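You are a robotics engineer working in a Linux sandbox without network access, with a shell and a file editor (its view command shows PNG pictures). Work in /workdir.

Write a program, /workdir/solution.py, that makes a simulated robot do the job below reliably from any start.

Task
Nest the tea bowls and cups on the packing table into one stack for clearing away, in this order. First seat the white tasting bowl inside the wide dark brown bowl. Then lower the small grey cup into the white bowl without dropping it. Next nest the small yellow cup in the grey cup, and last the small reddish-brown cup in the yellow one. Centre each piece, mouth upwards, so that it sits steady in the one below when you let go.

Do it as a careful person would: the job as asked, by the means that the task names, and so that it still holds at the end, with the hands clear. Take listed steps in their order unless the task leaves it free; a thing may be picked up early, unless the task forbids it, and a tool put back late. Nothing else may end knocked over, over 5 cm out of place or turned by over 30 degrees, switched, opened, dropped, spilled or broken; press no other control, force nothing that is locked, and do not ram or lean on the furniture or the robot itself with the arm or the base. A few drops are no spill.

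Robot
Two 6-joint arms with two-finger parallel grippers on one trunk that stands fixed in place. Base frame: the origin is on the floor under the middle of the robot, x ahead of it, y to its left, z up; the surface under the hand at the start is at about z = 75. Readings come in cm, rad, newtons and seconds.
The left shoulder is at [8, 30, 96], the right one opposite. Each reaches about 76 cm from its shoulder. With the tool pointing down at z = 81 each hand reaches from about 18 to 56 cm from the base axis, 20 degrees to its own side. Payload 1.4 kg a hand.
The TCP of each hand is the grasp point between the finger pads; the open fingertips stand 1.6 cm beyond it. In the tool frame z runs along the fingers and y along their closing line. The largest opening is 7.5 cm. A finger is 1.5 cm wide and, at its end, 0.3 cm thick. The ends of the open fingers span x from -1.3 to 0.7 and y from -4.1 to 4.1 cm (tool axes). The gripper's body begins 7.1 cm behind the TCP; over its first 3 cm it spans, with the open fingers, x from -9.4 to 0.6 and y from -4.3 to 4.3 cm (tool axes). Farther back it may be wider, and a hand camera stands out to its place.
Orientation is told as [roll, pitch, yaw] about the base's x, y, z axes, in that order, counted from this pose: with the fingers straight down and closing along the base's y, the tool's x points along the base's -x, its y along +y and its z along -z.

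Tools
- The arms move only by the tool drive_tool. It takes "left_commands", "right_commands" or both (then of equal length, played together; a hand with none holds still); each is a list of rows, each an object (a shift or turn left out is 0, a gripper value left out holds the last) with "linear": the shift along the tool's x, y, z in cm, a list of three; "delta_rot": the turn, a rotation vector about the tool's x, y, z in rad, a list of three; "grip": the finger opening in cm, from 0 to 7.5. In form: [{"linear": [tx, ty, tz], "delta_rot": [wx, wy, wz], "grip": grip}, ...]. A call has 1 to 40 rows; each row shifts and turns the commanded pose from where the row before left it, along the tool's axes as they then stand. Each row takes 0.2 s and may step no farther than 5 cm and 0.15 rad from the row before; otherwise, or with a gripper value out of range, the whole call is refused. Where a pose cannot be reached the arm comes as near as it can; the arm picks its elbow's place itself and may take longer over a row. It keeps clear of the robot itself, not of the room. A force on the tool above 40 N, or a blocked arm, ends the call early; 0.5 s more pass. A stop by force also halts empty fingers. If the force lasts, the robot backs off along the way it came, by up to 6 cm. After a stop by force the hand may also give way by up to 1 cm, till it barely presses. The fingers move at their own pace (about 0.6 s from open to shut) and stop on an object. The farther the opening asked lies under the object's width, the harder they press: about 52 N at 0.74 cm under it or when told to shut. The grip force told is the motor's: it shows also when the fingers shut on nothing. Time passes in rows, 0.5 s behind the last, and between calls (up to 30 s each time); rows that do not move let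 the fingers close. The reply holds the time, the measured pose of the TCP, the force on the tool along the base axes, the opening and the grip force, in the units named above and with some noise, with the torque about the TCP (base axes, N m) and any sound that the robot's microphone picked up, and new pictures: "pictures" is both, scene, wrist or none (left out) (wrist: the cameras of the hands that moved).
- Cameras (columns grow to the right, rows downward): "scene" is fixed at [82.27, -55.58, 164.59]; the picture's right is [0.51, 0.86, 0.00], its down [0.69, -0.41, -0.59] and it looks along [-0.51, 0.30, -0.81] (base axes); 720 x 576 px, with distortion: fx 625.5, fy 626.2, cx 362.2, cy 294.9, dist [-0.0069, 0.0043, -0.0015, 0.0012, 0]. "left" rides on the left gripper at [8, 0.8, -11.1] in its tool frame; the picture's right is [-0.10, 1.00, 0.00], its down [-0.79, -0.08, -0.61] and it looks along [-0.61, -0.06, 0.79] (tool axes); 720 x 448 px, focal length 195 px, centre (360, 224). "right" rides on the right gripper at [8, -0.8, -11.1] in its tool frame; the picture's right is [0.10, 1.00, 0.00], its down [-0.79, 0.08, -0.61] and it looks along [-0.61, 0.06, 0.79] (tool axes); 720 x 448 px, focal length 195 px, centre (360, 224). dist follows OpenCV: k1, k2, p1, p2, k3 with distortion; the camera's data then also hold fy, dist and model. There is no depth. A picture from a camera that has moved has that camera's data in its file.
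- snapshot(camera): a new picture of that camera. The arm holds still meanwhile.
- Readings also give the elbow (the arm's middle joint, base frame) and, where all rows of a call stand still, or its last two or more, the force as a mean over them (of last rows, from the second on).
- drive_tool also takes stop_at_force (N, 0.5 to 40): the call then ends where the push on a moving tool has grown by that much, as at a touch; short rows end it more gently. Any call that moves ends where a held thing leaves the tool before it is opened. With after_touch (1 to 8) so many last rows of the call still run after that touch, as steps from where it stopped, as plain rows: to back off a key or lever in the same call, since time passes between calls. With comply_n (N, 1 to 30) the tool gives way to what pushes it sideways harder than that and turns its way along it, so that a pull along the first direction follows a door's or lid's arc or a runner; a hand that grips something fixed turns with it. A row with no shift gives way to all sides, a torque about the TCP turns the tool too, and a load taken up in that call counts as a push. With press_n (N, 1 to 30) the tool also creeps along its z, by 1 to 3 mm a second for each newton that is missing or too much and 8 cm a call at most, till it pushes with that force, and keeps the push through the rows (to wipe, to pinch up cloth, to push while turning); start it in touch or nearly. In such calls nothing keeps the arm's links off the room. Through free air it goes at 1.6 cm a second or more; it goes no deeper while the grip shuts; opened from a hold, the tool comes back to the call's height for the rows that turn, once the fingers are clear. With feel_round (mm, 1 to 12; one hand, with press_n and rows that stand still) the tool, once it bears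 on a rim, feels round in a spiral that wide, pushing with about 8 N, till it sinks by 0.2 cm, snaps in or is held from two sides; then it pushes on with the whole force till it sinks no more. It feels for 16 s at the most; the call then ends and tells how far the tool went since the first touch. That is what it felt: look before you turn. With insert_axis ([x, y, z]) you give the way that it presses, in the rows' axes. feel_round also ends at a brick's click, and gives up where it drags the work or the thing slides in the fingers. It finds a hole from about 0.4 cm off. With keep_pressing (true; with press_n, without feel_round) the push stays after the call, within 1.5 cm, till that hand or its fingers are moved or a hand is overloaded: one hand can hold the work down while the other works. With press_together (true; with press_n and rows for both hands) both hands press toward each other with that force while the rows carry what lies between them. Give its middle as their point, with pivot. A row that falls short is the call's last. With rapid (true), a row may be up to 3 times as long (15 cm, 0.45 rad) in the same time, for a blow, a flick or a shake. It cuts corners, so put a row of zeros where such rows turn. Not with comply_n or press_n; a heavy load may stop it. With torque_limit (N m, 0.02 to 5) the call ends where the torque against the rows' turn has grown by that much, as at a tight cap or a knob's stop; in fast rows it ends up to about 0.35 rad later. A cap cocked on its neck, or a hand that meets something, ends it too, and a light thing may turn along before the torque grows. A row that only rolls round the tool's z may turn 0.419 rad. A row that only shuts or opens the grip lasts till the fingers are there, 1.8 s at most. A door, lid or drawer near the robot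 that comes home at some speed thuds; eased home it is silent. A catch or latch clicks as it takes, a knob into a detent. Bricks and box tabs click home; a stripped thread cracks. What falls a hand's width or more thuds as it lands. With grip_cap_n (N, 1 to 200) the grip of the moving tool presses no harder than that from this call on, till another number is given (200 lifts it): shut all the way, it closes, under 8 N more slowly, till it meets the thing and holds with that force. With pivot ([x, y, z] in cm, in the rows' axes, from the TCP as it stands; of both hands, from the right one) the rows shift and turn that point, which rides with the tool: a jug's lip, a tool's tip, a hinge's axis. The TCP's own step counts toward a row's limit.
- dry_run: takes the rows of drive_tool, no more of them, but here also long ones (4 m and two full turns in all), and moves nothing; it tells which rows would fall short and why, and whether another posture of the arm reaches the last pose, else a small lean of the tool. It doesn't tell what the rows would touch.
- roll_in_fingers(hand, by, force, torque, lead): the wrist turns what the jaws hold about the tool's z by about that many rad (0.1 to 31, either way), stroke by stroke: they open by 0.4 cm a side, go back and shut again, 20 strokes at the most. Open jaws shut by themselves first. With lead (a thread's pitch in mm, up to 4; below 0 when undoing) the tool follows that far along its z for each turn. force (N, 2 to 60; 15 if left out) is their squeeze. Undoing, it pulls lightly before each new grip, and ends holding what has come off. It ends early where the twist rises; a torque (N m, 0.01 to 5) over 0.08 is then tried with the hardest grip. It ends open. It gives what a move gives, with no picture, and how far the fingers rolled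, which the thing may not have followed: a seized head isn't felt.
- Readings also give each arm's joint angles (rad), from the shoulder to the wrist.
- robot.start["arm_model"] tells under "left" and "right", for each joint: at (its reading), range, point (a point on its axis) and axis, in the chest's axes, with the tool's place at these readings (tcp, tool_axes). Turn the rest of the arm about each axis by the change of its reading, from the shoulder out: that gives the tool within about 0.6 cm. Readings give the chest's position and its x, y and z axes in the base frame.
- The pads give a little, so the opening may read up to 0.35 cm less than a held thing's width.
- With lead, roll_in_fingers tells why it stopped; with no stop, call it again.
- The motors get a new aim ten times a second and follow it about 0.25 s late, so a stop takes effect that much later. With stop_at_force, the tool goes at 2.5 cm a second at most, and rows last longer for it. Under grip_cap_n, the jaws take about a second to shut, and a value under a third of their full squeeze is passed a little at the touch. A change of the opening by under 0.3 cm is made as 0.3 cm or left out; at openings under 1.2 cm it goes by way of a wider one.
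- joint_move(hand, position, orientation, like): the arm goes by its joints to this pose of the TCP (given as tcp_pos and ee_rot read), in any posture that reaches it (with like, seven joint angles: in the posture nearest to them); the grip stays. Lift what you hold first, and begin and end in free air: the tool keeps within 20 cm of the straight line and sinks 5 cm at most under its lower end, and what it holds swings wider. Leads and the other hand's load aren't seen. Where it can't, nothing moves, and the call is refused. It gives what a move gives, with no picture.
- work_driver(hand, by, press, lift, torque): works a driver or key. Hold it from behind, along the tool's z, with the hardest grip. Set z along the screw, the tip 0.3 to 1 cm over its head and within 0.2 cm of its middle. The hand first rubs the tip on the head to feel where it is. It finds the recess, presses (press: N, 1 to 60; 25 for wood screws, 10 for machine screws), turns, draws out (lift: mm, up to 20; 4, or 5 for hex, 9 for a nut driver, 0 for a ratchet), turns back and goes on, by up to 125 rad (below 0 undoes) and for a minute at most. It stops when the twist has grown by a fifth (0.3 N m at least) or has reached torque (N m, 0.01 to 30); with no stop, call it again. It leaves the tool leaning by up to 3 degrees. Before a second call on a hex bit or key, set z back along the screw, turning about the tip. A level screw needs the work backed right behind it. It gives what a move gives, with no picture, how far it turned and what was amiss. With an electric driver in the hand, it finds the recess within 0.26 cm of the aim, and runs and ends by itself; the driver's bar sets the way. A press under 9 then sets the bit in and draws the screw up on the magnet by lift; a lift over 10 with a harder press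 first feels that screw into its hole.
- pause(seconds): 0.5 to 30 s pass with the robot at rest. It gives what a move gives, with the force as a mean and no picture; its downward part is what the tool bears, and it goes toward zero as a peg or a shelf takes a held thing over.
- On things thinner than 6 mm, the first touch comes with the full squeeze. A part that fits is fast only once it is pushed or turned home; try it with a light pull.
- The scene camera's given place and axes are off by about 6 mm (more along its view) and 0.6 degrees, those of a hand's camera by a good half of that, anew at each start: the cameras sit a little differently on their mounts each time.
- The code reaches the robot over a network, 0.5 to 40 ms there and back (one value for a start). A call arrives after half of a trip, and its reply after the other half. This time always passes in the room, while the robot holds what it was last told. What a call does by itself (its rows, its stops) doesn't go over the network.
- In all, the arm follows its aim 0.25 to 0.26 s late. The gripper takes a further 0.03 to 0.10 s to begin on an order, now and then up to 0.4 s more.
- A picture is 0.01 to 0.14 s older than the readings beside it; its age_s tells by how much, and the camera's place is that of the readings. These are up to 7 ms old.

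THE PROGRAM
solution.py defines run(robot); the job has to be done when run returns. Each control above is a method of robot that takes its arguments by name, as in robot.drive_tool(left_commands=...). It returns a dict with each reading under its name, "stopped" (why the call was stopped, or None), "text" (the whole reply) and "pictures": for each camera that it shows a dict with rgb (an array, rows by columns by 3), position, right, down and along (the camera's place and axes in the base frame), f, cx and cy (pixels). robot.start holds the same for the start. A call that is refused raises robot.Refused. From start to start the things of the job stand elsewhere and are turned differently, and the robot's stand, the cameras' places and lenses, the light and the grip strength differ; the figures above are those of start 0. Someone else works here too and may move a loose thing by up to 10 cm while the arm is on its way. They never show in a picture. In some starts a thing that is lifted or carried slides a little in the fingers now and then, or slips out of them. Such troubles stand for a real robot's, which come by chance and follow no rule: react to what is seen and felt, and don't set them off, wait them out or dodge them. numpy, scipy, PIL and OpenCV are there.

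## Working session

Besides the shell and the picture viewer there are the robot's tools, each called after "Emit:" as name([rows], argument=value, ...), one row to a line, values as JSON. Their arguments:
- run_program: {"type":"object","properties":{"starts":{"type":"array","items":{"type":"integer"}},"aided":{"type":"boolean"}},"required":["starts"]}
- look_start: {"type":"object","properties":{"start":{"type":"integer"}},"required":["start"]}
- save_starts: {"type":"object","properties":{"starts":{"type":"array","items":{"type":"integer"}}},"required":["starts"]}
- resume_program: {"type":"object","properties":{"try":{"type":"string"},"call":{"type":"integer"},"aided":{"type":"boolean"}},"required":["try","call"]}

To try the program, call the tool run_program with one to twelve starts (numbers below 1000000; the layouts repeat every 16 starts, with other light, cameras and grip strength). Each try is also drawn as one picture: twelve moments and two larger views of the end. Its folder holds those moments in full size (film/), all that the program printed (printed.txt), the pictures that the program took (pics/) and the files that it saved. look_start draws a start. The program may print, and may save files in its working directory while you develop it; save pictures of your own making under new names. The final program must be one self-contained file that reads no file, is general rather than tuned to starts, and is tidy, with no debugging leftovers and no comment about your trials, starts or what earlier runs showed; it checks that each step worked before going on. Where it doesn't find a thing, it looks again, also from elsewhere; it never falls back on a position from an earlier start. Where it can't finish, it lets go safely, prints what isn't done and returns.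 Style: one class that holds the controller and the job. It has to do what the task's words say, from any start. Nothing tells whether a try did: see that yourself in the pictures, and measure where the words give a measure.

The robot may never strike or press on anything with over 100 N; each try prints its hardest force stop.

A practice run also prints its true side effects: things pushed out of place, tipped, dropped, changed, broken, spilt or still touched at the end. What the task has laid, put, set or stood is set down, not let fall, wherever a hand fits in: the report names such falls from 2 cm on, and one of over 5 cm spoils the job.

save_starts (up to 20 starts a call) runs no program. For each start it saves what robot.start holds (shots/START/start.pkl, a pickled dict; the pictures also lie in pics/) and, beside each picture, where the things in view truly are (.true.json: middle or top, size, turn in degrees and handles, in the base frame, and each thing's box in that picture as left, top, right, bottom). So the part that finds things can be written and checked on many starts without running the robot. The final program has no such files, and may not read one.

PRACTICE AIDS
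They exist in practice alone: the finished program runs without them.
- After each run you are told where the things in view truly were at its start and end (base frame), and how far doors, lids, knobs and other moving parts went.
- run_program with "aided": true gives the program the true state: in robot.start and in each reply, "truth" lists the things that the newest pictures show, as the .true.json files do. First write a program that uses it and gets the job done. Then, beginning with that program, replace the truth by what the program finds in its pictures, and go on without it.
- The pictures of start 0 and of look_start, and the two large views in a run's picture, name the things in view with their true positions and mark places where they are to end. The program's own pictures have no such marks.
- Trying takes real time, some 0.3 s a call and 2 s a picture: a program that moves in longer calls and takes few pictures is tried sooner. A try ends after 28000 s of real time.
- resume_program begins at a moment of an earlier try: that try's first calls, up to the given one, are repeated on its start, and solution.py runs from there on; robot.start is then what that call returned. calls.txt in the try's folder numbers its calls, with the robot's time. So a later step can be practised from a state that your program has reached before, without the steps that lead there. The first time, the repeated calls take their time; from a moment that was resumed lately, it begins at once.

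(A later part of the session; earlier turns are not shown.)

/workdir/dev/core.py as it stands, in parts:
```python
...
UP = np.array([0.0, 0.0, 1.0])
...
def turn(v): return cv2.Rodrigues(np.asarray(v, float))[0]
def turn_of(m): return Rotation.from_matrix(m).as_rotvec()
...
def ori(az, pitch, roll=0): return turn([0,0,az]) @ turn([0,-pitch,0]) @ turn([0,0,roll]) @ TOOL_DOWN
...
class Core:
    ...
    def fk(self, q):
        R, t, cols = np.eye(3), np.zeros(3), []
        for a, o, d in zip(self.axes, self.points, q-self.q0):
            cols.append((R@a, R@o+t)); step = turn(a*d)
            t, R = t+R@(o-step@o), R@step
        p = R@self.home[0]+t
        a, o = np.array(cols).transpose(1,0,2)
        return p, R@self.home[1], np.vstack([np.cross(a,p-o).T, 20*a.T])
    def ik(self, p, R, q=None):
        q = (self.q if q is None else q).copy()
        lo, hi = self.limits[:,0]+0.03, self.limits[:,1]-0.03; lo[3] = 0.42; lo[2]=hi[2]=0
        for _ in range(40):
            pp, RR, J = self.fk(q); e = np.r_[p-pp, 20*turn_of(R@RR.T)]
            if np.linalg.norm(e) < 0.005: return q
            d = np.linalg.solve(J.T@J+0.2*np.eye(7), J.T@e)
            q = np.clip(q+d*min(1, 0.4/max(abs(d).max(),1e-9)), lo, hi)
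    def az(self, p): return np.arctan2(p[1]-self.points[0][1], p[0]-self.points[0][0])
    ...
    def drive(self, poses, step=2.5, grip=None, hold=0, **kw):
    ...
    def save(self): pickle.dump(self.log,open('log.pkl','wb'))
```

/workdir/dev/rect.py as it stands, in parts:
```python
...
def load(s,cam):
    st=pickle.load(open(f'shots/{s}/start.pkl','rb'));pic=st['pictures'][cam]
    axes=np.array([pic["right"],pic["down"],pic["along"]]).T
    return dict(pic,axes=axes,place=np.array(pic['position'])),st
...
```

View /workdir/tmp/a.png

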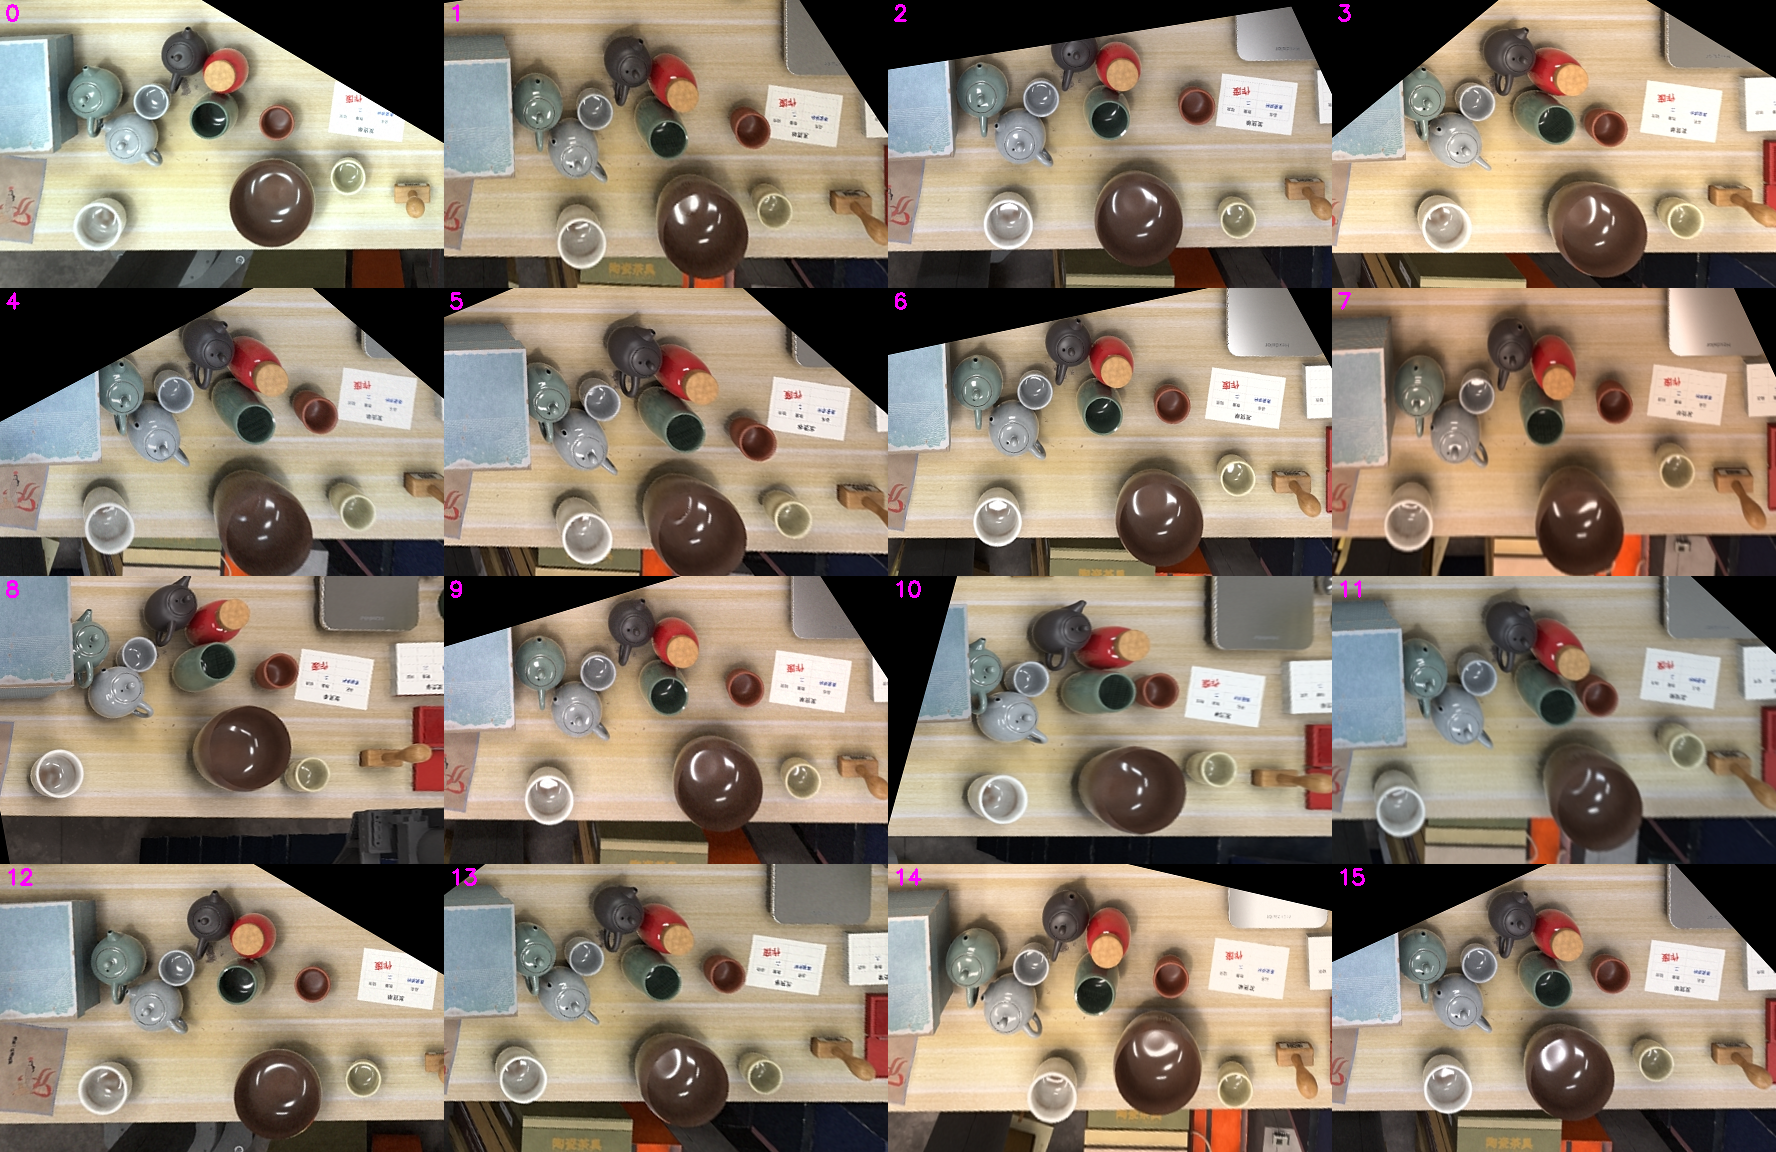

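```bash
cd /workdir; python3 dev/rect.py right 0 1 2 3 4 5 6 7 8 9 10 11 12 13 14 15; python3 - <<'EOF'
import pickle,numpy as np
np.set_printoptions(precision=1,suppress=True)
for s in range(20):
    st=pickle.load(open(f'/workdir/shots/{s}/start.pkl','rb'));print(s,st['right_tcp_pos'],st['right_ee_rot'],st['left_tcp_pos'],st['chest position'],st['pictures']['right']['f'],st['pictures']['scene']['position'],st['pictures']['scene']['f'])
EOF
```

```text
dict_keys(['position', 'right', 'down', 'along', 'f', 'cx', 'cy', 'age_s', 'rgb', 'axes', 'place'])
0 [30.34, -47.53, 100.37] [-0.011, 0.002, -0.005] [30.56, 29.99, 100.3] [0.0, -0.0, 96.01] 194.6 [ 82.3 -55.6 164.6] 625.5
1 [24.89, -30.42, 100.26] [0.005, -0.004, 0.009] [30.63, 30.02, 100.29] [-0.02, -0.01, 96.01] 194.6 [109.1  -1.2 151.3] 589.1
2 [26.66, -28.98, 100.28] [0.005, 0.004, 0.0] [30.52, 30.04, 100.26] [0.02, 0.01, 96.0] 194.6 [ 96.7 -18.8 165.2] 773.4
3 [28.7, -43.3, 100.33] [0.004, -0.007, -0.005] [30.55, 30.11, 100.31] [0.0, -0.01, 96.0] 194.6 [ 92.2  25.1 159.6] 773.4
4 [25.03, -30.28, 100.27] [0.005, 0.0, 0.009] [27.14, 0.1, 100.43] [0.01, -0.0, 95.99] 194.6 [102.9   6.1 137.4] 752.3
5 [27.08, -36.71, 100.26] [0.007, 0.001, 0.009] [30.63, 30.13, 100.22] [0.0, -0.01, 96.0] 194.6 [106.4  21.1 145.6] 603.2
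6 [26.64, -37.72, 100.29] [-0.005, 0.0, 0.009] [30.67, 29.8, 100.36] [-0.0, -0.0, 96.0] 194.6 [103.  -15.3 161.7] 773.4
7 [31.06, -38.28, 100.35] [0.005, -0.004, 0.009] [30.56, 30.2, 100.34] [0.0, -0.0, 96.0] 194.6 [116.6 -19.3 145.6] 582.5
8 [26.57, -33.96, 100.28] [0.005, -0.003, 0.011] [30.76, 30.03, 100.34] [-0.02, 0.01, 96.01] 194.6 [ 31.5  40.1 166.8] 769.3
9 [29.43, -33.45, 100.33] [0.007, -0.005, 0.01] [30.55, 29.99, 100.35] [0.03, -0.0, 96.01] 194.6 [100.2  -7.3 163.8] 773.4
10 [25.48, -35.29, 100.31] [-0.005, -0.002, 0.009] [30.56, 30.04, 100.23] [-0.01, -0.0, 96.01] 194.6 [ 55.3  51.4 157.3] 773.4
11 [30.03, -45.87, 100.32] [0.002, -0.005, -0.003] [30.48, 30.27, 100.39] [-0.0, 0.0, 95.99] 194.6 [112.   15.5 145.4] 569.7
12 [25.9, -32.99, 100.31] [0.002, -0.012, 0.007] [30.52, 30.21, 100.33] [-0.0, 0.02, 96.0] 194.6 [ 77.  -57.  168.1] 594.1
13 [30.38, -39.26, 100.33] [0.0, -0.005, -0.002] [30.59, 29.9, 100.39] [-0.02, 0.0, 96.0] 194.6 [114.8  37.6 181. ] 773.4
14 [24.74, -30.47, 100.28] [0.005, 0.002, 0.011] [30.58, 30.07, 100.29] [0.01, -0.0, 95.99] 194.6 [110.2 -36.6 148.6] 613.4
15 [28.93, -35.31, 100.35] [-0.007, -0.004, 0.01] [30.48, 30.13, 100.31] [-0.02, 0.0, 96.0] 194.6 [101.6   4.9 158.1] 773.4
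16 [29.95, -43.88, 100.38] [-0.005, -0.002, -0.005] [30.51, 29.88, 100.33] [0.0, -0.03, 95.99] 194.6 [112.1 -36.  146.7] 615.7
17 [27.76, -38.17, 100.33] [-0.011, -0.005, 0.009] [30.63, 29.82, 100.28] [-0.01, 0.01, 96.0] 194.6 [106.  -31.9 152.3] 773.4
18 [26.39, -35.88, 100.28] [0.005, 0.002, 0.011] [30.4, 30.19, 100.23] [0.0, 0.01, 95.98] 194.6 [ 65.2  36.5 166.4] 773.4
19 [26.99, -34.21, 100.29] [0.005, -0.003, 0.01] [30.55, 30.21, 100.29] [-0.0, -0.01, 95.99] 194.6 [116.8 -34.3 142.1] 617.0
```

View /workdir/tmp/a.png

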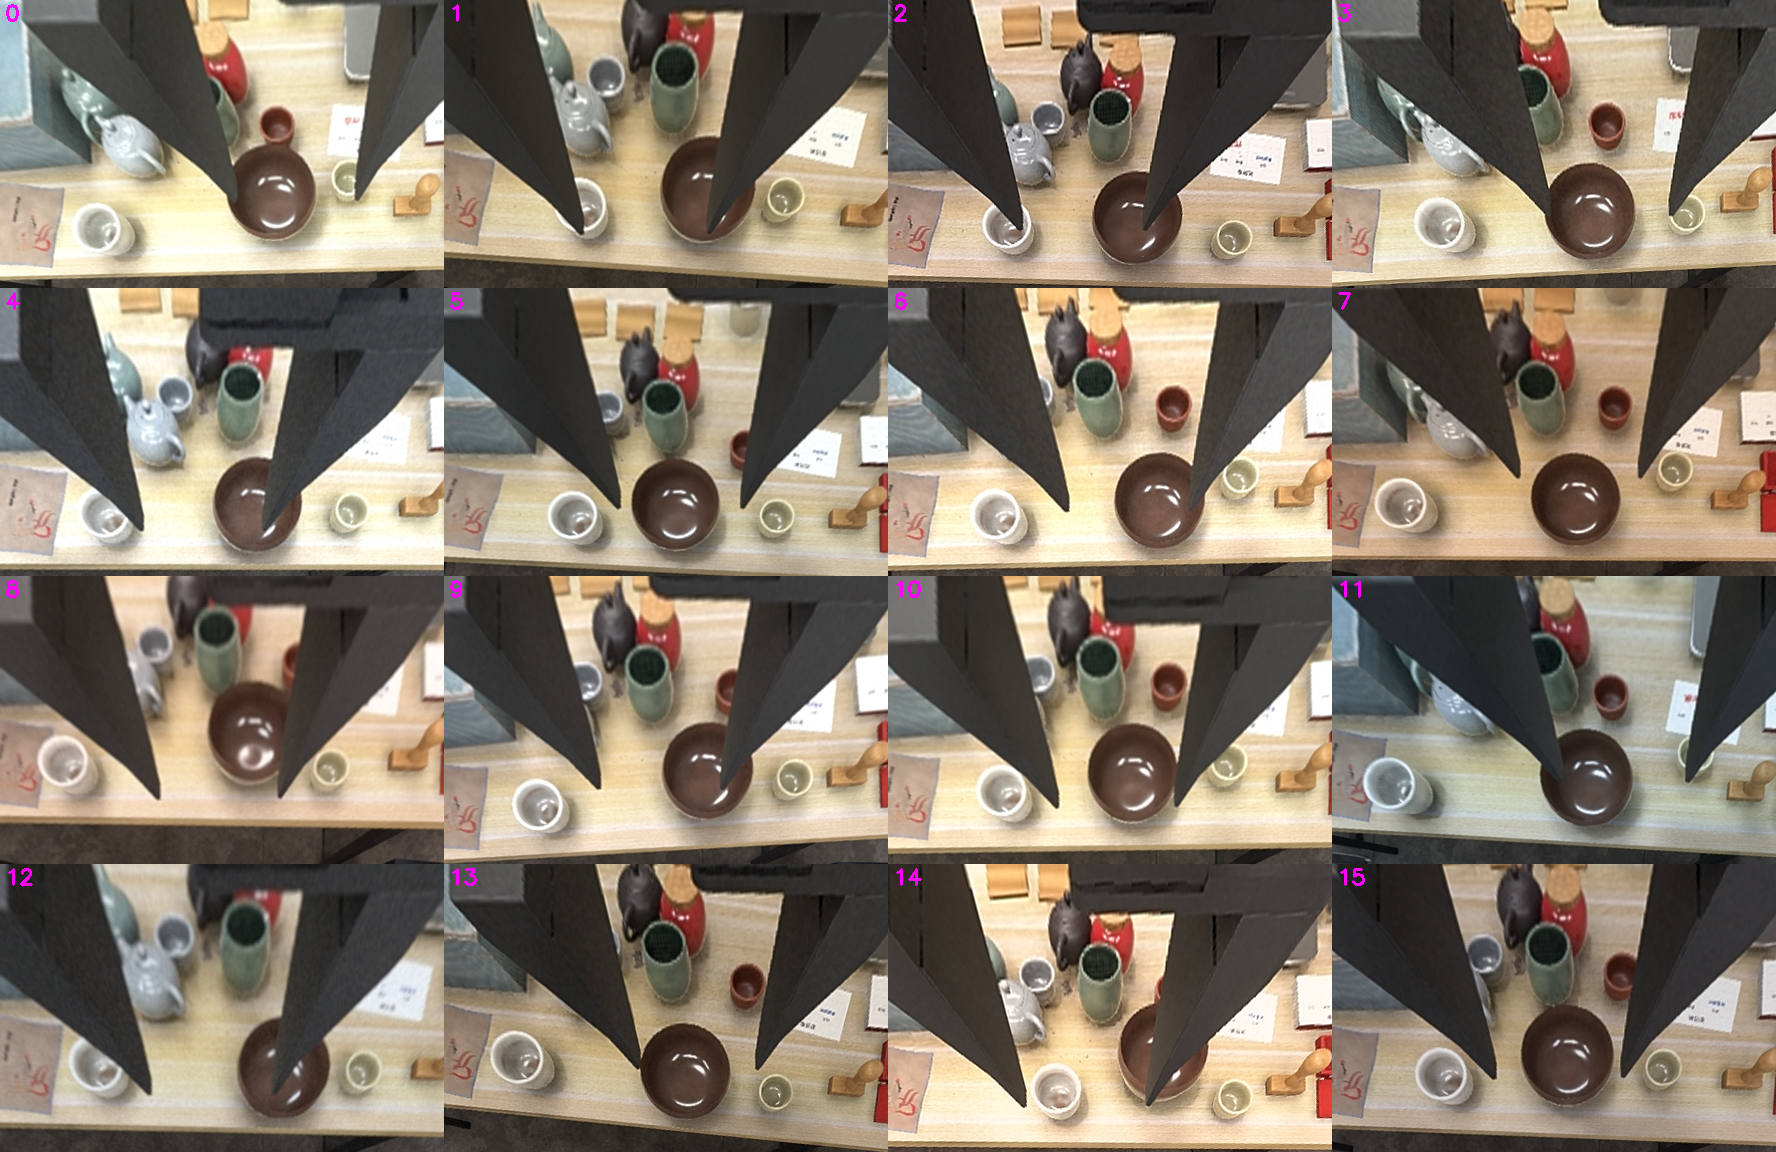

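```bash
cd /workdir; cat > dev/e4.py <<'EOF'
LAG = np.array([4, 16, 0, 9, 4, 3, 5]) * 1e-3
class X(Core):
    def go(s,p,R,step,tag,ease=True):
        p=np.array(p,float);q=s.ik(p,R);qa=s.ik(*s.aim);d=q-s.q;lead=qa-s.q;q0=s.q.copy()
        new=np.where(abs(d)>0.0015,np.sign(d)*LAG,np.clip(lead,-LAG*.7,LAG*.7))
        pa,Ra,_=s.fk(q+new);p0,R0=s.aim;w=turn_of(R0.T@Ra);L=max(np.linalg.norm(pa-p0),25*np.linalg.norm(w))
        left=[0];st=.12
        while left[-1]+st<L or len(left)<3:
            left.append(left[-1]+st);st=min(step,st*2.2)
        left.append(left[-1]+st);fr=1-np.array(left[-2::-1])/left[-1]
        s.drive([(p0+f*(pa-p0),R0@turn(w*f)) for f in fr],step=5)
        print(f'{tag:8s} n={len(fr)} err={s.p-p} d={(1000*d).round()} lag={(1000*(q+new-s.q)).round()} qe={(1000*(s.q-q)).round()}')
        s.log.append((tag,q0,qa,q,q+new,s.q.copy(),p,s.p.copy()))
def run(robot):
    s=X(robot);rng=np.random.default_rng(0)
    for xy,pitch in (((40,-12),20),((43,-40),20),((58,-21),24),((43,-40),24),((44,-54),20),((56,-44),20)):
        c=np.array([*xy,0.]);R=ori(s.az(c),np.radians(pitch))
        s.go(c+UP*93,R,3,'far')
        s.go(c+UP*89,R,1.5,'down4')
        c[:2]+=rng.normal(0,.2,2);s.go(c+UP*87.5,R,.6,'down1.5')
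        c[:2]+=rng.normal(0,.15,2);s.go(c+UP*87.5,R,.6,'side')
        s.go(c+UP*87.5,R,.6,'again')
        s.go(c+UP*86,R,.6,'down1.5')
        s.go(c+UP*85.5,R,.6,'down.5')
        s.go(c+UP*90,R,1.5,'up')
    s.save()
EOF
cat dev/core.py dev/e4.py > solution.py
```

```text
(no output)
```

Emit:
run_program(starts=[1,2], aided=true)

```text
start 1: the program ran to its end; ended at 78 s after 48 calls; force stops 0; side effects: none; picture: runs/007_start1/film.png
truly, at the start (base frame, cm): tasting bowl middle [38.4, -18.1, 77.3], turned -172.0 degrees; slop bowl middle [41.3, -37.4, 78.1], turned -178.0 degrees; tea cup middle [58.8, -20.6, 76.7], turned 90.0 degrees; tea cup middle [42.6, -50.4, 76.7], turned -175.0 degrees; tea cup middle [55.8, -46.8, 76.7], turned -178.0 degrees; display turntable plug middle [37.0, 49.0, 85.0], turned 90.0 degrees; display turntable cord middle [40.6, 44.8, 76.6]; turntable plate middle [53.5, 37.0, 79.0], turned to -0.0 degrees (shut 0.0, open 360.0); tea cloth middle [41.9, 11.4, 75.1], its own corners [[48.0, -0.8, 75.1], [51.4, 20.6, 75.1], [36.4, 23.2, 75.1], [33.0, 1.8, 75.2]], 100% lying open; display turntable middle [54.8, 37.0, 76.7], turned 90.0 degrees; teapot lid middle [52.5, -17.0, 81.0], turned 122.0 degrees; teapot middle [51.9, -17.7, 77.8], turned 52.0 degrees; tea jar middle [56.7, -31.3, 78.3], turned 90.0 degrees; turntable key middle [63.0, 37.0, 77.5], slid to -0.0 (shut 0.0, open 0.2); worn gift box lid middle [60.7, 5.3, 82.0], turned 92.0 degrees; cork stopper middle [64.1, -33.3, 81.6], turned 90.0 degrees
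truly, at the end (base frame, cm): tasting bowl middle [38.4, -18.1, 77.3], turned -172.0 degrees; slop bowl middle [41.3, -37.4, 78.1], turned -178.0 degrees; tea cup middle [58.8, -20.6, 76.7], turned 90.0 degrees; tea cup middle [55.8, -46.8, 76.7], turned -178.0 degrees; cork stopper middle [64.1, -33.3, 81.6], turned 90.0 degrees; tea jar middle [56.7, -31.3, 78.3], turned 90.0 degrees; tea caddy middle [64.1, -33.3, 78.2], turned 90.0 degrees; old order slip middle [56.0, -57.5, 75.0], its own corners [[59.6, -64.5, 75.0], [61.4, -51.7, 75.0], [52.5, -50.4, 75.0], [50.7, -63.3, 75.0]], 100% lying open; clay teapot lid middle [66.9, -26.2, 80.7], turned 90.0 degrees; clay teapot middle [65.9, -26.0, 77.7], turned -16.0 degrees; display turntable plug middle [37.0, 49.0, 85.0], turned 90.0 degrees; dial middle [82.0, -45.0, 79.8], turned to 0.0 degrees (shut 0.0, open 355.0); teapot lid middle [52.5, -17.0, 81.0], turned 122.0 degrees; rubber stamp middle [42.0, -65.0, 78.9], turned 90.0 degrees; teapot middle [51.9, -17.7, 77.8], turned 52.0 degrees; tea timer middle [82.0, -45.0, 76.7], turned 90.0 degrees
truly, parts that move: turntable plate turns from 0 (shut) to 360 (open) degrees: -0 at the start, -0 to -0 on the way, -0 at the end; turntable key slides from 0 (shut) to 2 (open) mm: -0 at the start, -0 to -0 on the way, -0 at the end; ink pad lid turns from 0 (shut) to 180 (open) degrees: 180 at the start, 180 to 180 on the way, 180 at the end; dial turns from 0 (shut) to 355 (open) degrees: 0 at the start, 0 to 0 on the way, 0 at the end
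  0.   -5.] lag=[  2. -18.   0.  -1.  -1.   0.  -4.] qe=[ 1.  2.  0. -8.  5.  2. -1.]
far      n=9 err=[-0.01  0.   -0.16] d=[-291.  311.    0. -567.  327.    2.    9.] lag=[ -5.  15.   0. -12.   8.   1.   5.] qe=[ 1.  1.  0.  3. -4.  2. -0.]
down4    n=6 err=[-0.18 -0.05 -0.25] d=[  -1.   21.    0.  123. -144.   -2.    0.] lag=[ 1. 12.  0.  6. -5. -1.  4.] qe=[-4.  4.  0.  3.  1. -2. -0.]
down1.5  n=4 err=[-0.14  0.13 -0.27] d=[  2.   8.   0.  40. -55.   1.  -2.] lag=[  4.  10.   0.  11. -10.  -0.  -4.] qe=[ 0.  6.  0. -2.  6. -1. -1.]
side     n=4 err=[-0.12  0.08 -0.24] d=[ 3. -7.  0.  3. -7.  2.  4.] lag=[  6. -17.   0.   3.  -4.   5.   4.] qe=[-2.  1.  0.  6. -0. -2.  1.]
again    n=3 err=[ 0.13 -0.05  0.12] d=[ 2. -1.  0. -6.  0.  2. -1.] lag=[  4. -11.   0.  -6.  -0.   5.   3.] qe=[-0.  0.  0. -3. -2. -2.  1.]
down1.5  n=7 err=[-0.11  0.04 -0.31] d=[  0.  17.   0.  38. -49.   2.  -1.] lag=[ 3. 12.  0.  5. -3.  1.  2.] qe=[-0.  4.  0.  4. -1.  2.  1.]
down.5   n=3 err=[-0.13  0.07 -0.24] d=[  0.   2.   0.   7. -16.  -2.  -1.] lag=[ 3. 11.  0.  7. -6. -5.  1.] qe=[-0.  5.  0.  2.  2.  2.  1.]
up       n=7 err=[ 0.14 -0.04  0.11] d=[   0.  -50.    0. -115.  155.   -2.   -1.] lag=[  3. -17.   0.  -3.   0.  -1.  -1.] qe=[-0.  1.  0. -6.  4. -2.  2.]
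far      n=9 err=[ 0.08 -0.21 -0.18] d=[ 289.  375.    0. -757.  383.    2.   -3.] lag=[  7.  16.   0. -16.  12.   1.  -2.] qe=[-3. -0.  0.  7. -8.  2. -3.]
down4    n=5 err=[ 0.    0.01 -0.04] d=[   3.  -35.    0.  217. -181.   -2.    3.] lag=[  3. -23.   0.  20. -14.  -1.   7.] qe=[  1.   7.   0. -11.  10.  -2.  -2.]
down1.5  n=4 err=[-0.13 -0.13 -0.24] d=[  4. -12.   0.  80. -74.   4.   7.] lag=[  8. -23.   0.  14. -11.   5.  10.] qe=[-4.  7.  0. -5.  7. -2. -5.]
side     n=3 err=[-0.09 -0.17 -0.18] d=[  5. -13.   0.  17. -12.   2.   5.] lag=[  9. -24.   0.  17. -15.   5.  10.] qe=[-5.  8.  0. -8. 11. -2. -5.]
again    n=3 err=[-0.09 -0.16 -0.18] d=[  5.  -8.   0.   8. -11.   2.   5.] lag=[  8. -24.   0.  17. -15.   5.  10.] qe=[-4.  8.  0. -8. 11. -2. -5.]
down1.5  n=4 err=[-0.09 -0.1  -0.02] d=[  4.  -2.   0.  56. -66.   2.   5.] lag=[  8. -18.   0.  11. -10.   5.  10.] qe=[-4.  2.  0. -2.  6. -2. -5.]
down.5   n=3 err=[-0.1  -0.12 -0.1 ] d=[  4.   1.   0.  17. -23.   2.   5.] lag=[  8. -11.   0.   5.  -3.   7.  10.] qe=[-4. -1.  0.  4. -1. -4. -5.]
up       n=6 err=[ 0.18 -0.07  0.8 ] d=[   4.   -7.    0. -168.  173.    4.    5.] lag=[ 4. -5.  0.  1. -1. -0.  3.] qe=[  0. -11.   0. -10.   5.   3.   2.]

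start 2: the program ran to its end; ended at 80 s after 48 calls; force stops 0; side effects: none; picture: runs/007_start2/film.png
truly, at the start (base frame, cm): tasting bowl middle [39.0, -15.0, 77.3], turned 90.0 degrees; slop bowl middle [40.0, -36.0, 78.1], turned -156.0 degrees; tea cup middle [58.8, -20.6, 76.7], turned 90.0 degrees; tea cup middle [38.4, -52.8, 76.7], turned 106.0 degrees; tea cup middle [57.1, -46.3, 76.7], turned 29.0 degrees; display turntable plug middle [37.0, 49.0, 85.0], turned 90.0 degrees; display turntable cord middle [40.6, 44.8, 76.6]; turntable plate middle [53.5, 37.0, 79.0], turned to -0.0 degrees (shut 0.0, open 360.0); tea cloth middle [41.9, 11.4, 75.1], its own corners [[48.0, -0.8, 75.1], [51.4, 20.6, 75.1], [36.4, 23.2, 75.1], [33.0, 1.8, 75.2]], 100% lying open; display turntable middle [54.8, 37.0, 76.7], turned 90.0 degrees; teapot lid middle [52.5, -17.0, 81.0], turned 122.0 degrees; teapot middle [51.9, -17.7, 77.8], turned 52.0 degrees; tea jar middle [56.7, -31.3, 78.3], turned 90.0 degrees; cork stopper middle [64.1, -33.3, 81.6], turned 90.0 degrees; worn gift box lid middle [60.7, 5.3, 82.0], turned 92.0 degrees; teapot lid middle [60.2, -10.9, 81.2], turned 162.0 degrees
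truly, at the end (base frame, cm): tasting bowl middle [39.3, -24.1, 77.3], turned 89.0 degrees; slop bowl middle [40.0, -36.0, 78.1], turned -156.0 degrees; tea cup middle [58.8, -20.6, 76.7], turned 90.0 degrees; tea cup middle [38.4, -52.8, 76.7], turned 106.0 degrees; tea cup middle [57.1, -46.3, 76.7], turned 29.0 degrees; cork stopper middle [64.1, -33.3, 81.6], turned 90.0 degrees; tea jar middle [56.7, -31.3, 78.3], turned 90.0 degrees; tea caddy middle [64.1, -33.3, 78.2], turned 90.0 degrees; old order slip middle [56.0, -57.5, 75.0], its own corners [[59.6, -64.5, 75.0], [61.4, -51.7, 75.0], [52.5, -50.4, 75.0], [50.7, -63.3, 75.0]], 100% lying open; clay teapot lid middle [66.9, -26.2, 80.7], turned 90.0 degrees; clay teapot middle [65.9, -26.0, 77.7], turned -16.0 degrees; display turntable plug middle [37.0, 49.0, 85.0], turned 90.0 degrees; rubber stamp middle [42.0, -65.0, 78.9], turned 90.0 degrees; dial middle [82.0, -45.0, 79.8], turned to 0.0 degrees (shut 0.0, open 355.0); teapot lid middle [52.5, -17.0, 81.0], turned 122.0 degrees; teapot middle [51.9, -17.7, 77.8], turned 52.0 degrees
truly, parts that move: turntable plate turns from 0 (shut) to 360 (open) degrees: -0 at the start, -0 to -0 on the way, -0 at the end; ink pad lid turns from 0 (shut) to 180 (open) degrees: 180 at the start, 180 to 180 on the way, 180 at the end; dial turns from 0 (shut) to 355 (open) degrees: 0 at the start, 0 to 0 on the way, 0 at the end
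 0.  -7.   0. -22.  16.   3.   2.] qe=[  1.  -9.   0.  13. -12.  -1.   1.]
far      n=9 err=[-0.19  0.   -0.6 ] d=[-292.  322.    0. -589.  344.    5.    7.] lag=[ -1.  17.   0. -32.  24.   5.   5.] qe=[ -3.  -1.   0.  23. -20.  -2.  -0.]
down4    n=6 err=[-0.23  0.06 -0.46] d=[   3.   23.    0.  103. -128.    2.    0.] lag=[ 5. 13.  0. -3.  4.  5.  6.] qe=[-1.  3.  0. 12. -8. -2. -2.]
down1.5  n=4 err=[-0.16  0.17 -0.35] d=[ -1.   9.   0.  31. -46.   1.  -0.] lag=[ 1. 11.  0.  3. -3.  3.  3.] qe=[ 2.  5.  0.  6. -1. -1.  0.]
side     n=5 err=[ 0.22 -0.1   0.27] d=[ 2. -6.  0. -4.  0.  2.  3.] lag=[  4. -10.   0. -11.   7.   3.   6.] qe=[  0.  -6.   0.   2. -10.  -0.  -1.]
again    n=4 err=[ 0.1  -0.1   0.07] d=[-0.  6.  0. -2. 10.  0.  1.] lag=[  4.  19.   0. -11.  13.   2.   7.] qe=[-2. -3.  0.  2. -9. -0. -3.]
down1.5  n=5 err=[-0.14  0.11 -0.16] d=[  2.  20.   0.  33. -43.   0.   3.] lag=[ 4. 18.  0. -0.  2.  2.  6.] qe=[ 0. -2.  0.  9. -6. -0. -1.]
down.5   n=3 err=[-0.06  0.02 -0.14] d=[ -0.   8.   0.   1. -11.   0.   1.] lag=[ 2. 14.  0. -1. -3.  2.  7.] qe=[ 0.  2.  0.  1. -1. -0. -3.]
up       n=7 err=[0.05 0.08 0.18] d=[  -0.  -47.    0. -113.  159.    0.    3.] lag=[  0.  -9.   0. -14.   9.   2.   1.] qe=[ 2. -7.  0.  5. -5. -0.  4.]
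far      n=9 err=[-0.09 -0.02  0.03] d=[ 287.  382.    0. -765.  390.   -0.   -5.] lag=[  5.  23.   0. -21.  10.   2.  -2.] qe=[-1. -7.  0. 12. -6.  0. -3.]
down4    n=5 err=[-0.2   0.03  0.16] d=[   1.  -28.    0.  211. -183.   -0.    3.] lag=[ 4. -8.  0. -0. -4.  2.  8.] qe=[-1. -8.  0.  9. -0.  0. -3.]
down1.5  n=7 err=[-0.29  0.08 -0.41] d=[  6.   3.   0.  59. -63.   2.   8.] lag=[  5.  25.   0. -23.  15.   3.   3.] qe=[ -1.  -9.   0.  32. -19.   0.   2.]
side     n=3 err=[-0.22  0.   -0.34] d=[  1.   3.   0. -20.  13.  -0.  -2.] lag=[  4.  17.   0. -22.   9.   2.  -2.] qe=[-1. -1.  0. 13. -5.  0. -3.]
again    n=3 err=[-0.1   0.   -0.33] d=[  1.   1.   0. -13.   6.  -0.   3.] lag=[  4.  14.   0. -24.  17.   2.   1.] qe=[ -1.  -3.   0.  15. -13.   0.   4.]
down1.5  n=6 err=[-0.44  0.09 -0.61] d=[  1.   9.   0.  33. -42.  -0.  -4.] lag=[  4.  19.   0. -21.  10.   4.  -2.] qe=[ -1.  -3.   0.  30. -14.  -2.  -3.]
down.5   n=3 err=[ 0.01 -0.05 -0.21] d=[  1.   6.   0. -15.  -4.   2.   3.] lag=[  4.  15.   0. -15.   4.   5.   7.] qe=[-1.  1.  0.  6. -8. -2. -2.]
up       n=7 err=[-0.06  0.07 -0.03] d=[   1.   -9.    0. -170.  180.    2.    2.] lag=[  2. -11.   0. -20.   9.   2.   0.] qe=[ 1. -5.  0. 11. -5.  1.  5.]
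```

```bash
cd /workdir; cat > dev/lag2.py <<'EOF'
import sys,pickle,types
sys.path.insert(0,'dev')
from core import *
from scipy.optimize import least_squares
for s in (1,2):
    st=pickle.load(open(f'shots/{s}/start.pkl','rb'));c=Core(types.SimpleNamespace(start=st))
    log=pickle.load(open(f'runs/007_start{s}/log.pkl','rb'))
    A=[c.fk(l[4])[:2] for l in log];p0=c.p.copy()
    print('start',st['right_tcp_pos'],st['right_ee_rot'],'fk err',np.abs([c.fk(l[5])[0]-l[7] for l in log]).max(0))
    def lags(x):
        W=turn(x[3:6]/100);out=[]
        for (p,R),l in zip(A,log):
            pc,Rc=p0+x[:3]+W@(p-p0),W@R;pm,Rm,J=c.fk(l[5])
            out.append(np.linalg.lstsq(J[:,[0,1,3,4,5,6]],np.r_[pc-pm,20*turn_of(Rc@Rm.T)],rcond=None)[0])
        return np.array(out)*1000
    D=np.array([(l[5]-l[1])[[0,1,3,4,5,6]] for l in log])*1000;ok=abs(D)>4
    def res(x): return ((lags(x)-np.sign(D)*x[6:12]-x[12:18])*ok).ravel().tolist()+list(x[12:18]*.3)+list(x[:6]*.3)
    r=least_squares(res,np.zeros(18),loss='soft_l1',f_scale=3);x=r.x
    print('shift',x[:3],'rot(0.01rad)',x[3:6],'L',x[6:12],'off',x[12:18]);L=lags(x)
    print('rms',np.sqrt((((L-np.sign(D)*x[6:12]-x[12:18])*ok)**2).sum(0)/ok.sum(0).clip(1)))
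    for l,d,g in zip(log,D,L): print(f'{l[0]:8s}',d.round(),g.round(),l[7]-l[6])
EOF
python3 dev/lag2.py
```

```text
start [24.89, -30.42, 100.26] [0.005, -0.004, 0.009] fk err [0.11 0.07 0.06]
shift [ 0.1  -0.06 -0.26] rot(0.01rad) [-0.    0.1   0.07] L [ 2.86 13.94  6.57  4.02  0.91  2.6 ] off [-0.35  5.55 -0.24 -7.81 -0.28 -2.4 ]
rms [2.57 5.55 5.34 4.59 1.75 3.29]
far      [ 506.  441. -178. -603.    5.   42.] [  4.  17.  -9. -11.   3. -10.] [-0.07 -0.02 -0.25]
down4    [   4.   35.  117. -154.    0.  -10.] [ -0.  20.   5.  -9.   3. -10.] [-0.16 -0.02 -0.25]
down1.5  [ -6.  19.  36. -54.   2.  -5.] [ -3.  21.   5. -11.   1.  -6.] [-0.13 -0.2  -0.27]
side     [ 4.  7. -5.  2. -2.  0.] [ -0.  18. -13.  -3.   2.  -4.] [-0.2  -0.05 -0.38]
again    [ -5. -12.  -9.   3.   0.  -2.] [-3. -3. -3. -8.  2. -1.] [ 0.15 -0.03  0.31]
down1.5  [  7.  30.  46. -64.   2.   8.] [-2. 22.  1. -6. -0. -2.] [-0.23  0.03 -0.29]
down.5   [-6. 14.  0. -2.  0. -3.] [ -4.  16.   1. -22.  -1.  -9.] [-0.2  -0.18 -0.29]
up       [   6.  -67. -114.  166.    0.   -3.] [ -2. -11.   2. -13.  -2.  -6.] [-0.01  0.11  0.15]
far      [-751.  -64.  -63.  101.    0.    3.] [ -6.  20. -12.  -3.  -0.   4.] [-0.06  0.06  0.88]
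down4    [  -3.   73.  117. -152.    0.    0.] [ -3.  17.   2. -10.  -0.   2.] [-0.33  0.04 -0.52]
down1.5  [  3.  16.  34. -51.   0.   2.] [  3.  16.  10. -17.  -0.   2.] [-0.1   0.1  -0.24]
side     [ 5. -7. -7.  0.  0.  7.] [  3.  -4.  -8. -14.   5.   1.] [0.05 0.07 0.17]
again    [ 0.  9.  0. -7.  2. -6.] [ 2. 20. -6. -8.  3. -3.] [ 0.08  0.05 -0.14]
down1.5  [  0.  24.  40. -54.  -2.   0.] [ 2. 19.  2. -9.  4.  7.] [-0.21  0.1  -0.37]
down.5   [  0.   7.  10. -17.   0.   0.] [  2.  20.   2. -11.   5.   7.] [-0.22  0.09 -0.35]
up       [   0.  -70. -112.  167.    0.    7.] [ 1. -5. -9. -2.  5. -0.] [0.06 0.07 0.09]
far      [ 426.  555. -970.  349.    5.   -7.] [  6.  22. -15.   6.  -4.  -9.] [ 0.07 -0.14 -0.17]
down4    [   4.  -14.  169. -153.   -5.   -5.] [  2.  -9.  15. -18.  -4.  -4.] [-0.09  0.04  0.14]
down1.5  [ -7.  -3.  75. -65.  -4.  -5.] [ -4. -10.   8. -16.  -2.  -4.] [-0.17 -0.09 -0.11]
side     [ 0. -4.  6. -3.  2.  4.] [ -2. -11.  10. -17.   2.   3.] [-0.13 -0.09 -0.09]
again    [ 2.  0.  0. -2.  0.  0.] [ -3.  -6.   7. -15.   1.   1.] [-0.11 -0.05 -0.09]
down1.5  [ -2.   7.  57. -65.   0.   1.] [-1. 24. -4. -2.  1. -0.] [-0.12 -0.11 -0.27]
down.5   [ 0.  9. -1. -1.  0.  0.] [ -0.  19.  -2. -18.   1.  -8.] [-0.16 -0.06 -0.18]
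up       [   3.  -26. -151.  160.    0.   -3.] [-2. -8.  1. -7.  1. -5.] [0.04 0.08 0.32]
far      [-436. -609.  814. -202.    5.   10.] [ -1.  -7.  14. -15.  -0.  -1.] [ 0.04 -0.15  0.17]
down4    [   3.   47.  118. -152.   -5.   -5.] [  4.  21.   8. -16.  -1.  -6.] [-0.16  0.11 -0.23]
down1.5  [ -5.  12.  53. -63.   0.  -7.] [ -4.  15.  10. -16.  -1.  -3.] [-0.12  0.02 -0.32]
side     [ -5. -16.  10.  -5.  -5.   0.] [ -3.  -6.   7. -12.   0.  -4.] [-0.09  0.04 -0.07]
again    [-2.  0. -7.  0.  3. -2.] [  0.  -1.  -4. -11.   3.  -4.] [ 0.11 -0.12  0.14]
down1.5  [  4.  28.  44. -61.   0.  -1.] [ 3. 23.  3. -9.  2. -2.] [-0.18  0.03 -0.25]
down.5   [  0.  14.  10. -14.   0.   7.] [  2.  18.   3. -14.   2.  -1.] [-0.34  0.12 -0.46]
up       [   0.  -73. -120.  176.    2.   -6.] [  1. -10.   1.  -9.   0.  -5.] [ 0.13 -0.03  0.14]
far      [-290.  312. -564.  323.    4.    9.] [ -4.  22. -11.   2.   1.   5.] [-0.01  0.   -0.16]
down4    [  -5.   25.  126. -143.   -4.    0.] [  2.  20.   5. -11.  -1.   3.] [-0.18 -0.05 -0.25]
down1.5  [  2.  14.  38. -49.   0.  -3.] [  4.  18.   9. -16.   0.  -5.] [-0.14  0.13 -0.27]
side     [ 1. -6.  9. -7.  0.  5.] [ 7. -9.  2. -9.  6.  4.] [-0.12  0.08 -0.24]
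again    [ 2. -1. -9. -2.  0.  0.] [ 5. -4. -7. -6.  6.  3.] [ 0.13 -0.05  0.12]
down1.5  [  0.  21.  42. -50.   4.   0.] [ 4. 20.  4. -9.  2.  2.] [-0.11  0.04 -0.31]
down.5   [  0.   7.   9. -14.   0.   0.] [  4.  19.   5. -12.  -4.   1.] [-0.13  0.07 -0.24]
up       [   0.  -49. -121.  159.   -4.    1.] [  4. -10.  -3.  -6.  -0.  -1.] [ 0.14 -0.04  0.11]
far      [ 286.  375. -750.  375.    4.   -6.] [  7.  23. -16.   7.   1.  -3.] [ 0.08 -0.21 -0.18]
down4    [   4.  -28.  206. -171.   -4.    1.] [  3. -15.  18. -19.  -1.   6.] [ 0.    0.01 -0.04]
down1.5  [  0.  -5.  75. -67.   2.   2.] [  8. -15.  12. -15.   4.   9.] [-0.13 -0.13 -0.24]
side     [ 0. -5.  9. -1.  0.  0.] [  9. -17.  14. -19.   5.  10.] [-0.09 -0.17 -0.18]
again    [1. 0. 0. 0. 0. 0.] [  8. -17.  14. -19.   5.  10.] [-0.09 -0.16 -0.18]
down1.5  [  0.   0.  54. -60.   0.   0.] [  8. -10.   8. -14.   5.  10.] [-0.09 -0.1  -0.02]
down.5   [  0.   0.  21. -24.  -2.   0.] [ 8. -2.  2. -7.  7. 10.] [-0.1  -0.12 -0.1 ]
up       [   4.  -18. -178.  178.    7.    7.] [ 4.  2. -0. -6. -0.  3.] [ 0.18 -0.07  0.8 ]
start [26.66, -28.98, 100.28] [0.005, 0.004, 0.0] fk err [0.08 0.06 0.09]
shift [-0.03  0.   -0.06] rot(0.01rad) [ 0.23 -0.07 -0.51] L [ 2.89 11.43  6.38  2.92  0.94  2.02] off [-2.15  0.72 -2.13  0.36 -0.29  2.24]
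rms [1.39 6.41 6.05 5.89 1.81 1.59]
far      [ 448.  372. -122. -593.    5.  -40.] [  4.   9.  -4. -13.   2.   1.] [ 0.02 -0.07 -0.12]
down4    [   5.   33.  124. -161.    2.    6.] [-1. 13.  4. -3. -1.  5.] [-0.18  0.07 -0.25]
down1.5  [ -3.  18.  43. -59.   0.   0.] [-7. 15. -3. -0. -6. -5.] [-0.26 -0.08 -0.36]
side     [  0.  12. -15.  10.   0.  -1.] [ -8.   6. -10.  -1.  -6.  -5.] [-0.16 -0.06 -0.4 ]
again    [ -4. -14.  -6.  -3.  -4.  -5.] [ -4. -13.  -4.  -6.  -2.  -0.] [ 0.2  -0.02  0.23]
down1.5  [  6.  31.  44. -58.   2.   8.] [-2. 11.  3. -4. -3.  2.] [-0.27  0.02 -0.35]
down.5   [ -6.   7.   5. -12.   0.  -2.] [ -4.  12.   9. -10.  -3.  -6.] [-0.14 -0.13 -0.21]
up       [   4.  -71. -105.  162.   -2.   -8.] [ -0. -10. -11.   4.  -1.   2.] [-0.06  0.03  0.15]
far      [-752.  -56.  -73.  110.    5.    7.] [ -6.  10. -10.   4.  -2.   6.] [-0.07 -0.08  0.85]
down4    [   0.   68.  117. -155.   -3.    0.] [-5. 11.  5. -1. -5. -4.] [-0.16  0.03 -0.37]
down1.5  [  1.  16.  42. -54.  -4.  -2.] [ 2. 11.  6. -5.  1.  1.] [-0.25  0.11 -0.37]
side     [  6.   3. -14.   5.   4.  12.] [ 1.  8. -5. -0.  4.  2.] [-0.1   0.08 -0.12]
again    [ 1. -7.  0.  0.  3. -5.] [ -1. -12.  -5.  -1.   1.  -3.] [-0.04  0.03  0.13]
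down1.5  [  0.  32.  40. -59.   2.  -2.] [-2. 11.  6. -5. -2.  1.] [-0.29  0.1  -0.37]
down.5   [  0.   7.  12. -18.  -2.   0.] [-3. 12.  4. -6. -5.  2.] [-0.34  0.07 -0.34]
up       [  -1.  -69. -111.  168.   -3.    2.] [ -3. -13.  -9.   3.  -1.   1.] [-0.02  0.04  0.06]
far      [ 429.  555. -976.  354.   -2.   -7.] [ 1. 14. -8.  2.  1. -2.] [-0.06  0.01 -0.17]
down4    [  -2.  -17.  187. -166.    0.   -2.] [  2. -14.   5.  -8.   4.   1.] [-0.17 -0.12  0.  ]
down1.5  [ -3.  -7.  78. -73.   0.  -3.] [-6. -6. -6.  1.  1. -1.] [-0.24 -0.09 -0.23]
side     [ 2.  2. -1. -4.  0.  0.] [ -7.  14. -14.  10.   1.   1.] [-0.02 -0.03 -0.26]
again    [-2.  0. -2.  7.  0.  0.] [ -5.   9. -12.   3.   1.   2.] [-0.17 -0.09 -0.21]
down1.5  [  2.  10.  44. -50.   0.   0.] [-5. 14.  5. -8.  1.  4.] [-0.21 -0.02 -0.28]
down.5   [  0.   7.  10. -18.   0.   0.] [-6. 10.  8. -7.  1.  5.] [-0.16 -0.05 -0.35]
up       [  -2.  -35. -136.  156.    0.    3.] [ -5.  -7. -16.   8.   1.   3.] [-0.04 -0.08  0.2 ]
far      [-433. -604.  803. -198.    5.    5.] [ -4. -11.   4.   1.  -1.   5.] [-0.11 -0.12 -0.02]
down4    [   2.   49.  118. -153.   -5.   -6.] [ 2. 14. -1. -0. -2.  1.] [-0.39  0.06 -0.47]
down1.5  [ -4.  11.  47. -56.  -2.  -4.] [-6.  9.  8. -6. -0.  4.] [-0.25  0.04 -0.39]
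side     [ -5. -19.  11.  -9.   2.  -2.] [-6. -9. -2.  2. -2.  5.] [-0.12 -0.02  0.05]
again    [-2.  8.  0.  2. -5.  0.] [ -3.  15. -14.   7.  -1.   6.] [-0.2   0.02 -0.25]
down1.5  [  2.  25.  44. -68.   2.   0.] [ 2. 15. -7.  9.  3.  7.] [-0.31  0.12 -0.46]
down.5   [ 2. 15. -7. -2.  0.  0.] [-1.  9. -8. -9.  2.  8.] [-0.24  0.11 -0.39]
up       [  0. -83. -96. 161.   0.   2.] [ -3.  -9. -17.  13.   2.   5.] [-0.07  0.04 -0.01]
far      [-295.  321. -566.  324.    3.    7.] [ -5.  14. -22.  18.   3.   7.] [-0.19  0.   -0.6 ]
down4    [   2.   26.  115. -136.    0.   -2.] [ 2. 11.  5. -1.  3.  8.] [-0.23  0.06 -0.46]
down1.5  [  1.  14.  37. -47.   0.   0.] [-3.  9. 11. -8.  1.  5.] [-0.16  0.17 -0.35]
side     [  2. -12.  -2. -10.   2.   2.] [ -0. -13.  -3.   2.   2.   8.] [ 0.22 -0.1   0.27]
again    [-2.  3.  0.  1.  0. -2.] [ 1. 17. -4.  8.  1.  9.] [ 0.1  -0.1   0.07]
down1.5  [  2.  18.  42. -49.   0.   2.] [ 0. 16.  7. -3.  1.  9.] [-0.14  0.11 -0.16]
down.5   [  0.  10.   2. -12.   0.  -2.] [-1. 12.  6. -8.  1.  9.] [-0.06  0.02 -0.14]
up       [   2.  -54. -108.  154.    0.    7.] [ -4. -12.  -6.   4.   1.   3.] [0.05 0.08 0.18]
far      [ 286.  375. -753.  384.    0.   -8.] [ 1. 15. -4.  0.  0.  0.] [-0.09 -0.02  0.03]
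down4    [   0.  -36.  220. -183.    0.    0.] [  0. -12.  10. -10.   0.  10.] [-0.2   0.03  0.16]
down1.5  [  5.  -6.  91. -82.   2.  10.] [  2.  22. -13.   9.   1.   5.] [-0.29  0.08 -0.41]
side     [ 0.  2. -7.  8.  0. -5.] [  1.  13. -12.   3.   0.   1.] [-0.22  0.   -0.34]
again    [ 0. -2.  2. -7.  0.  7.] [  1.  11. -15.  10.   0.   4.] [-0.1   0.   -0.33]
down1.5  [  0.   6.  63. -56.  -2.  -7.] [  1.  16. -12.   4.   2.   1.] [-0.44  0.09 -0.61]
down.5   [  0.   7.  -9. -12.   0.   1.] [ 1. 12. -6. -1.  3. 10.] [ 0.01 -0.05 -0.21]
up       [   2.  -14. -159.  175.    3.    7.] [ -1. -16.  -7.   2.   0.   3.] [-0.06  0.07 -0.03]
```

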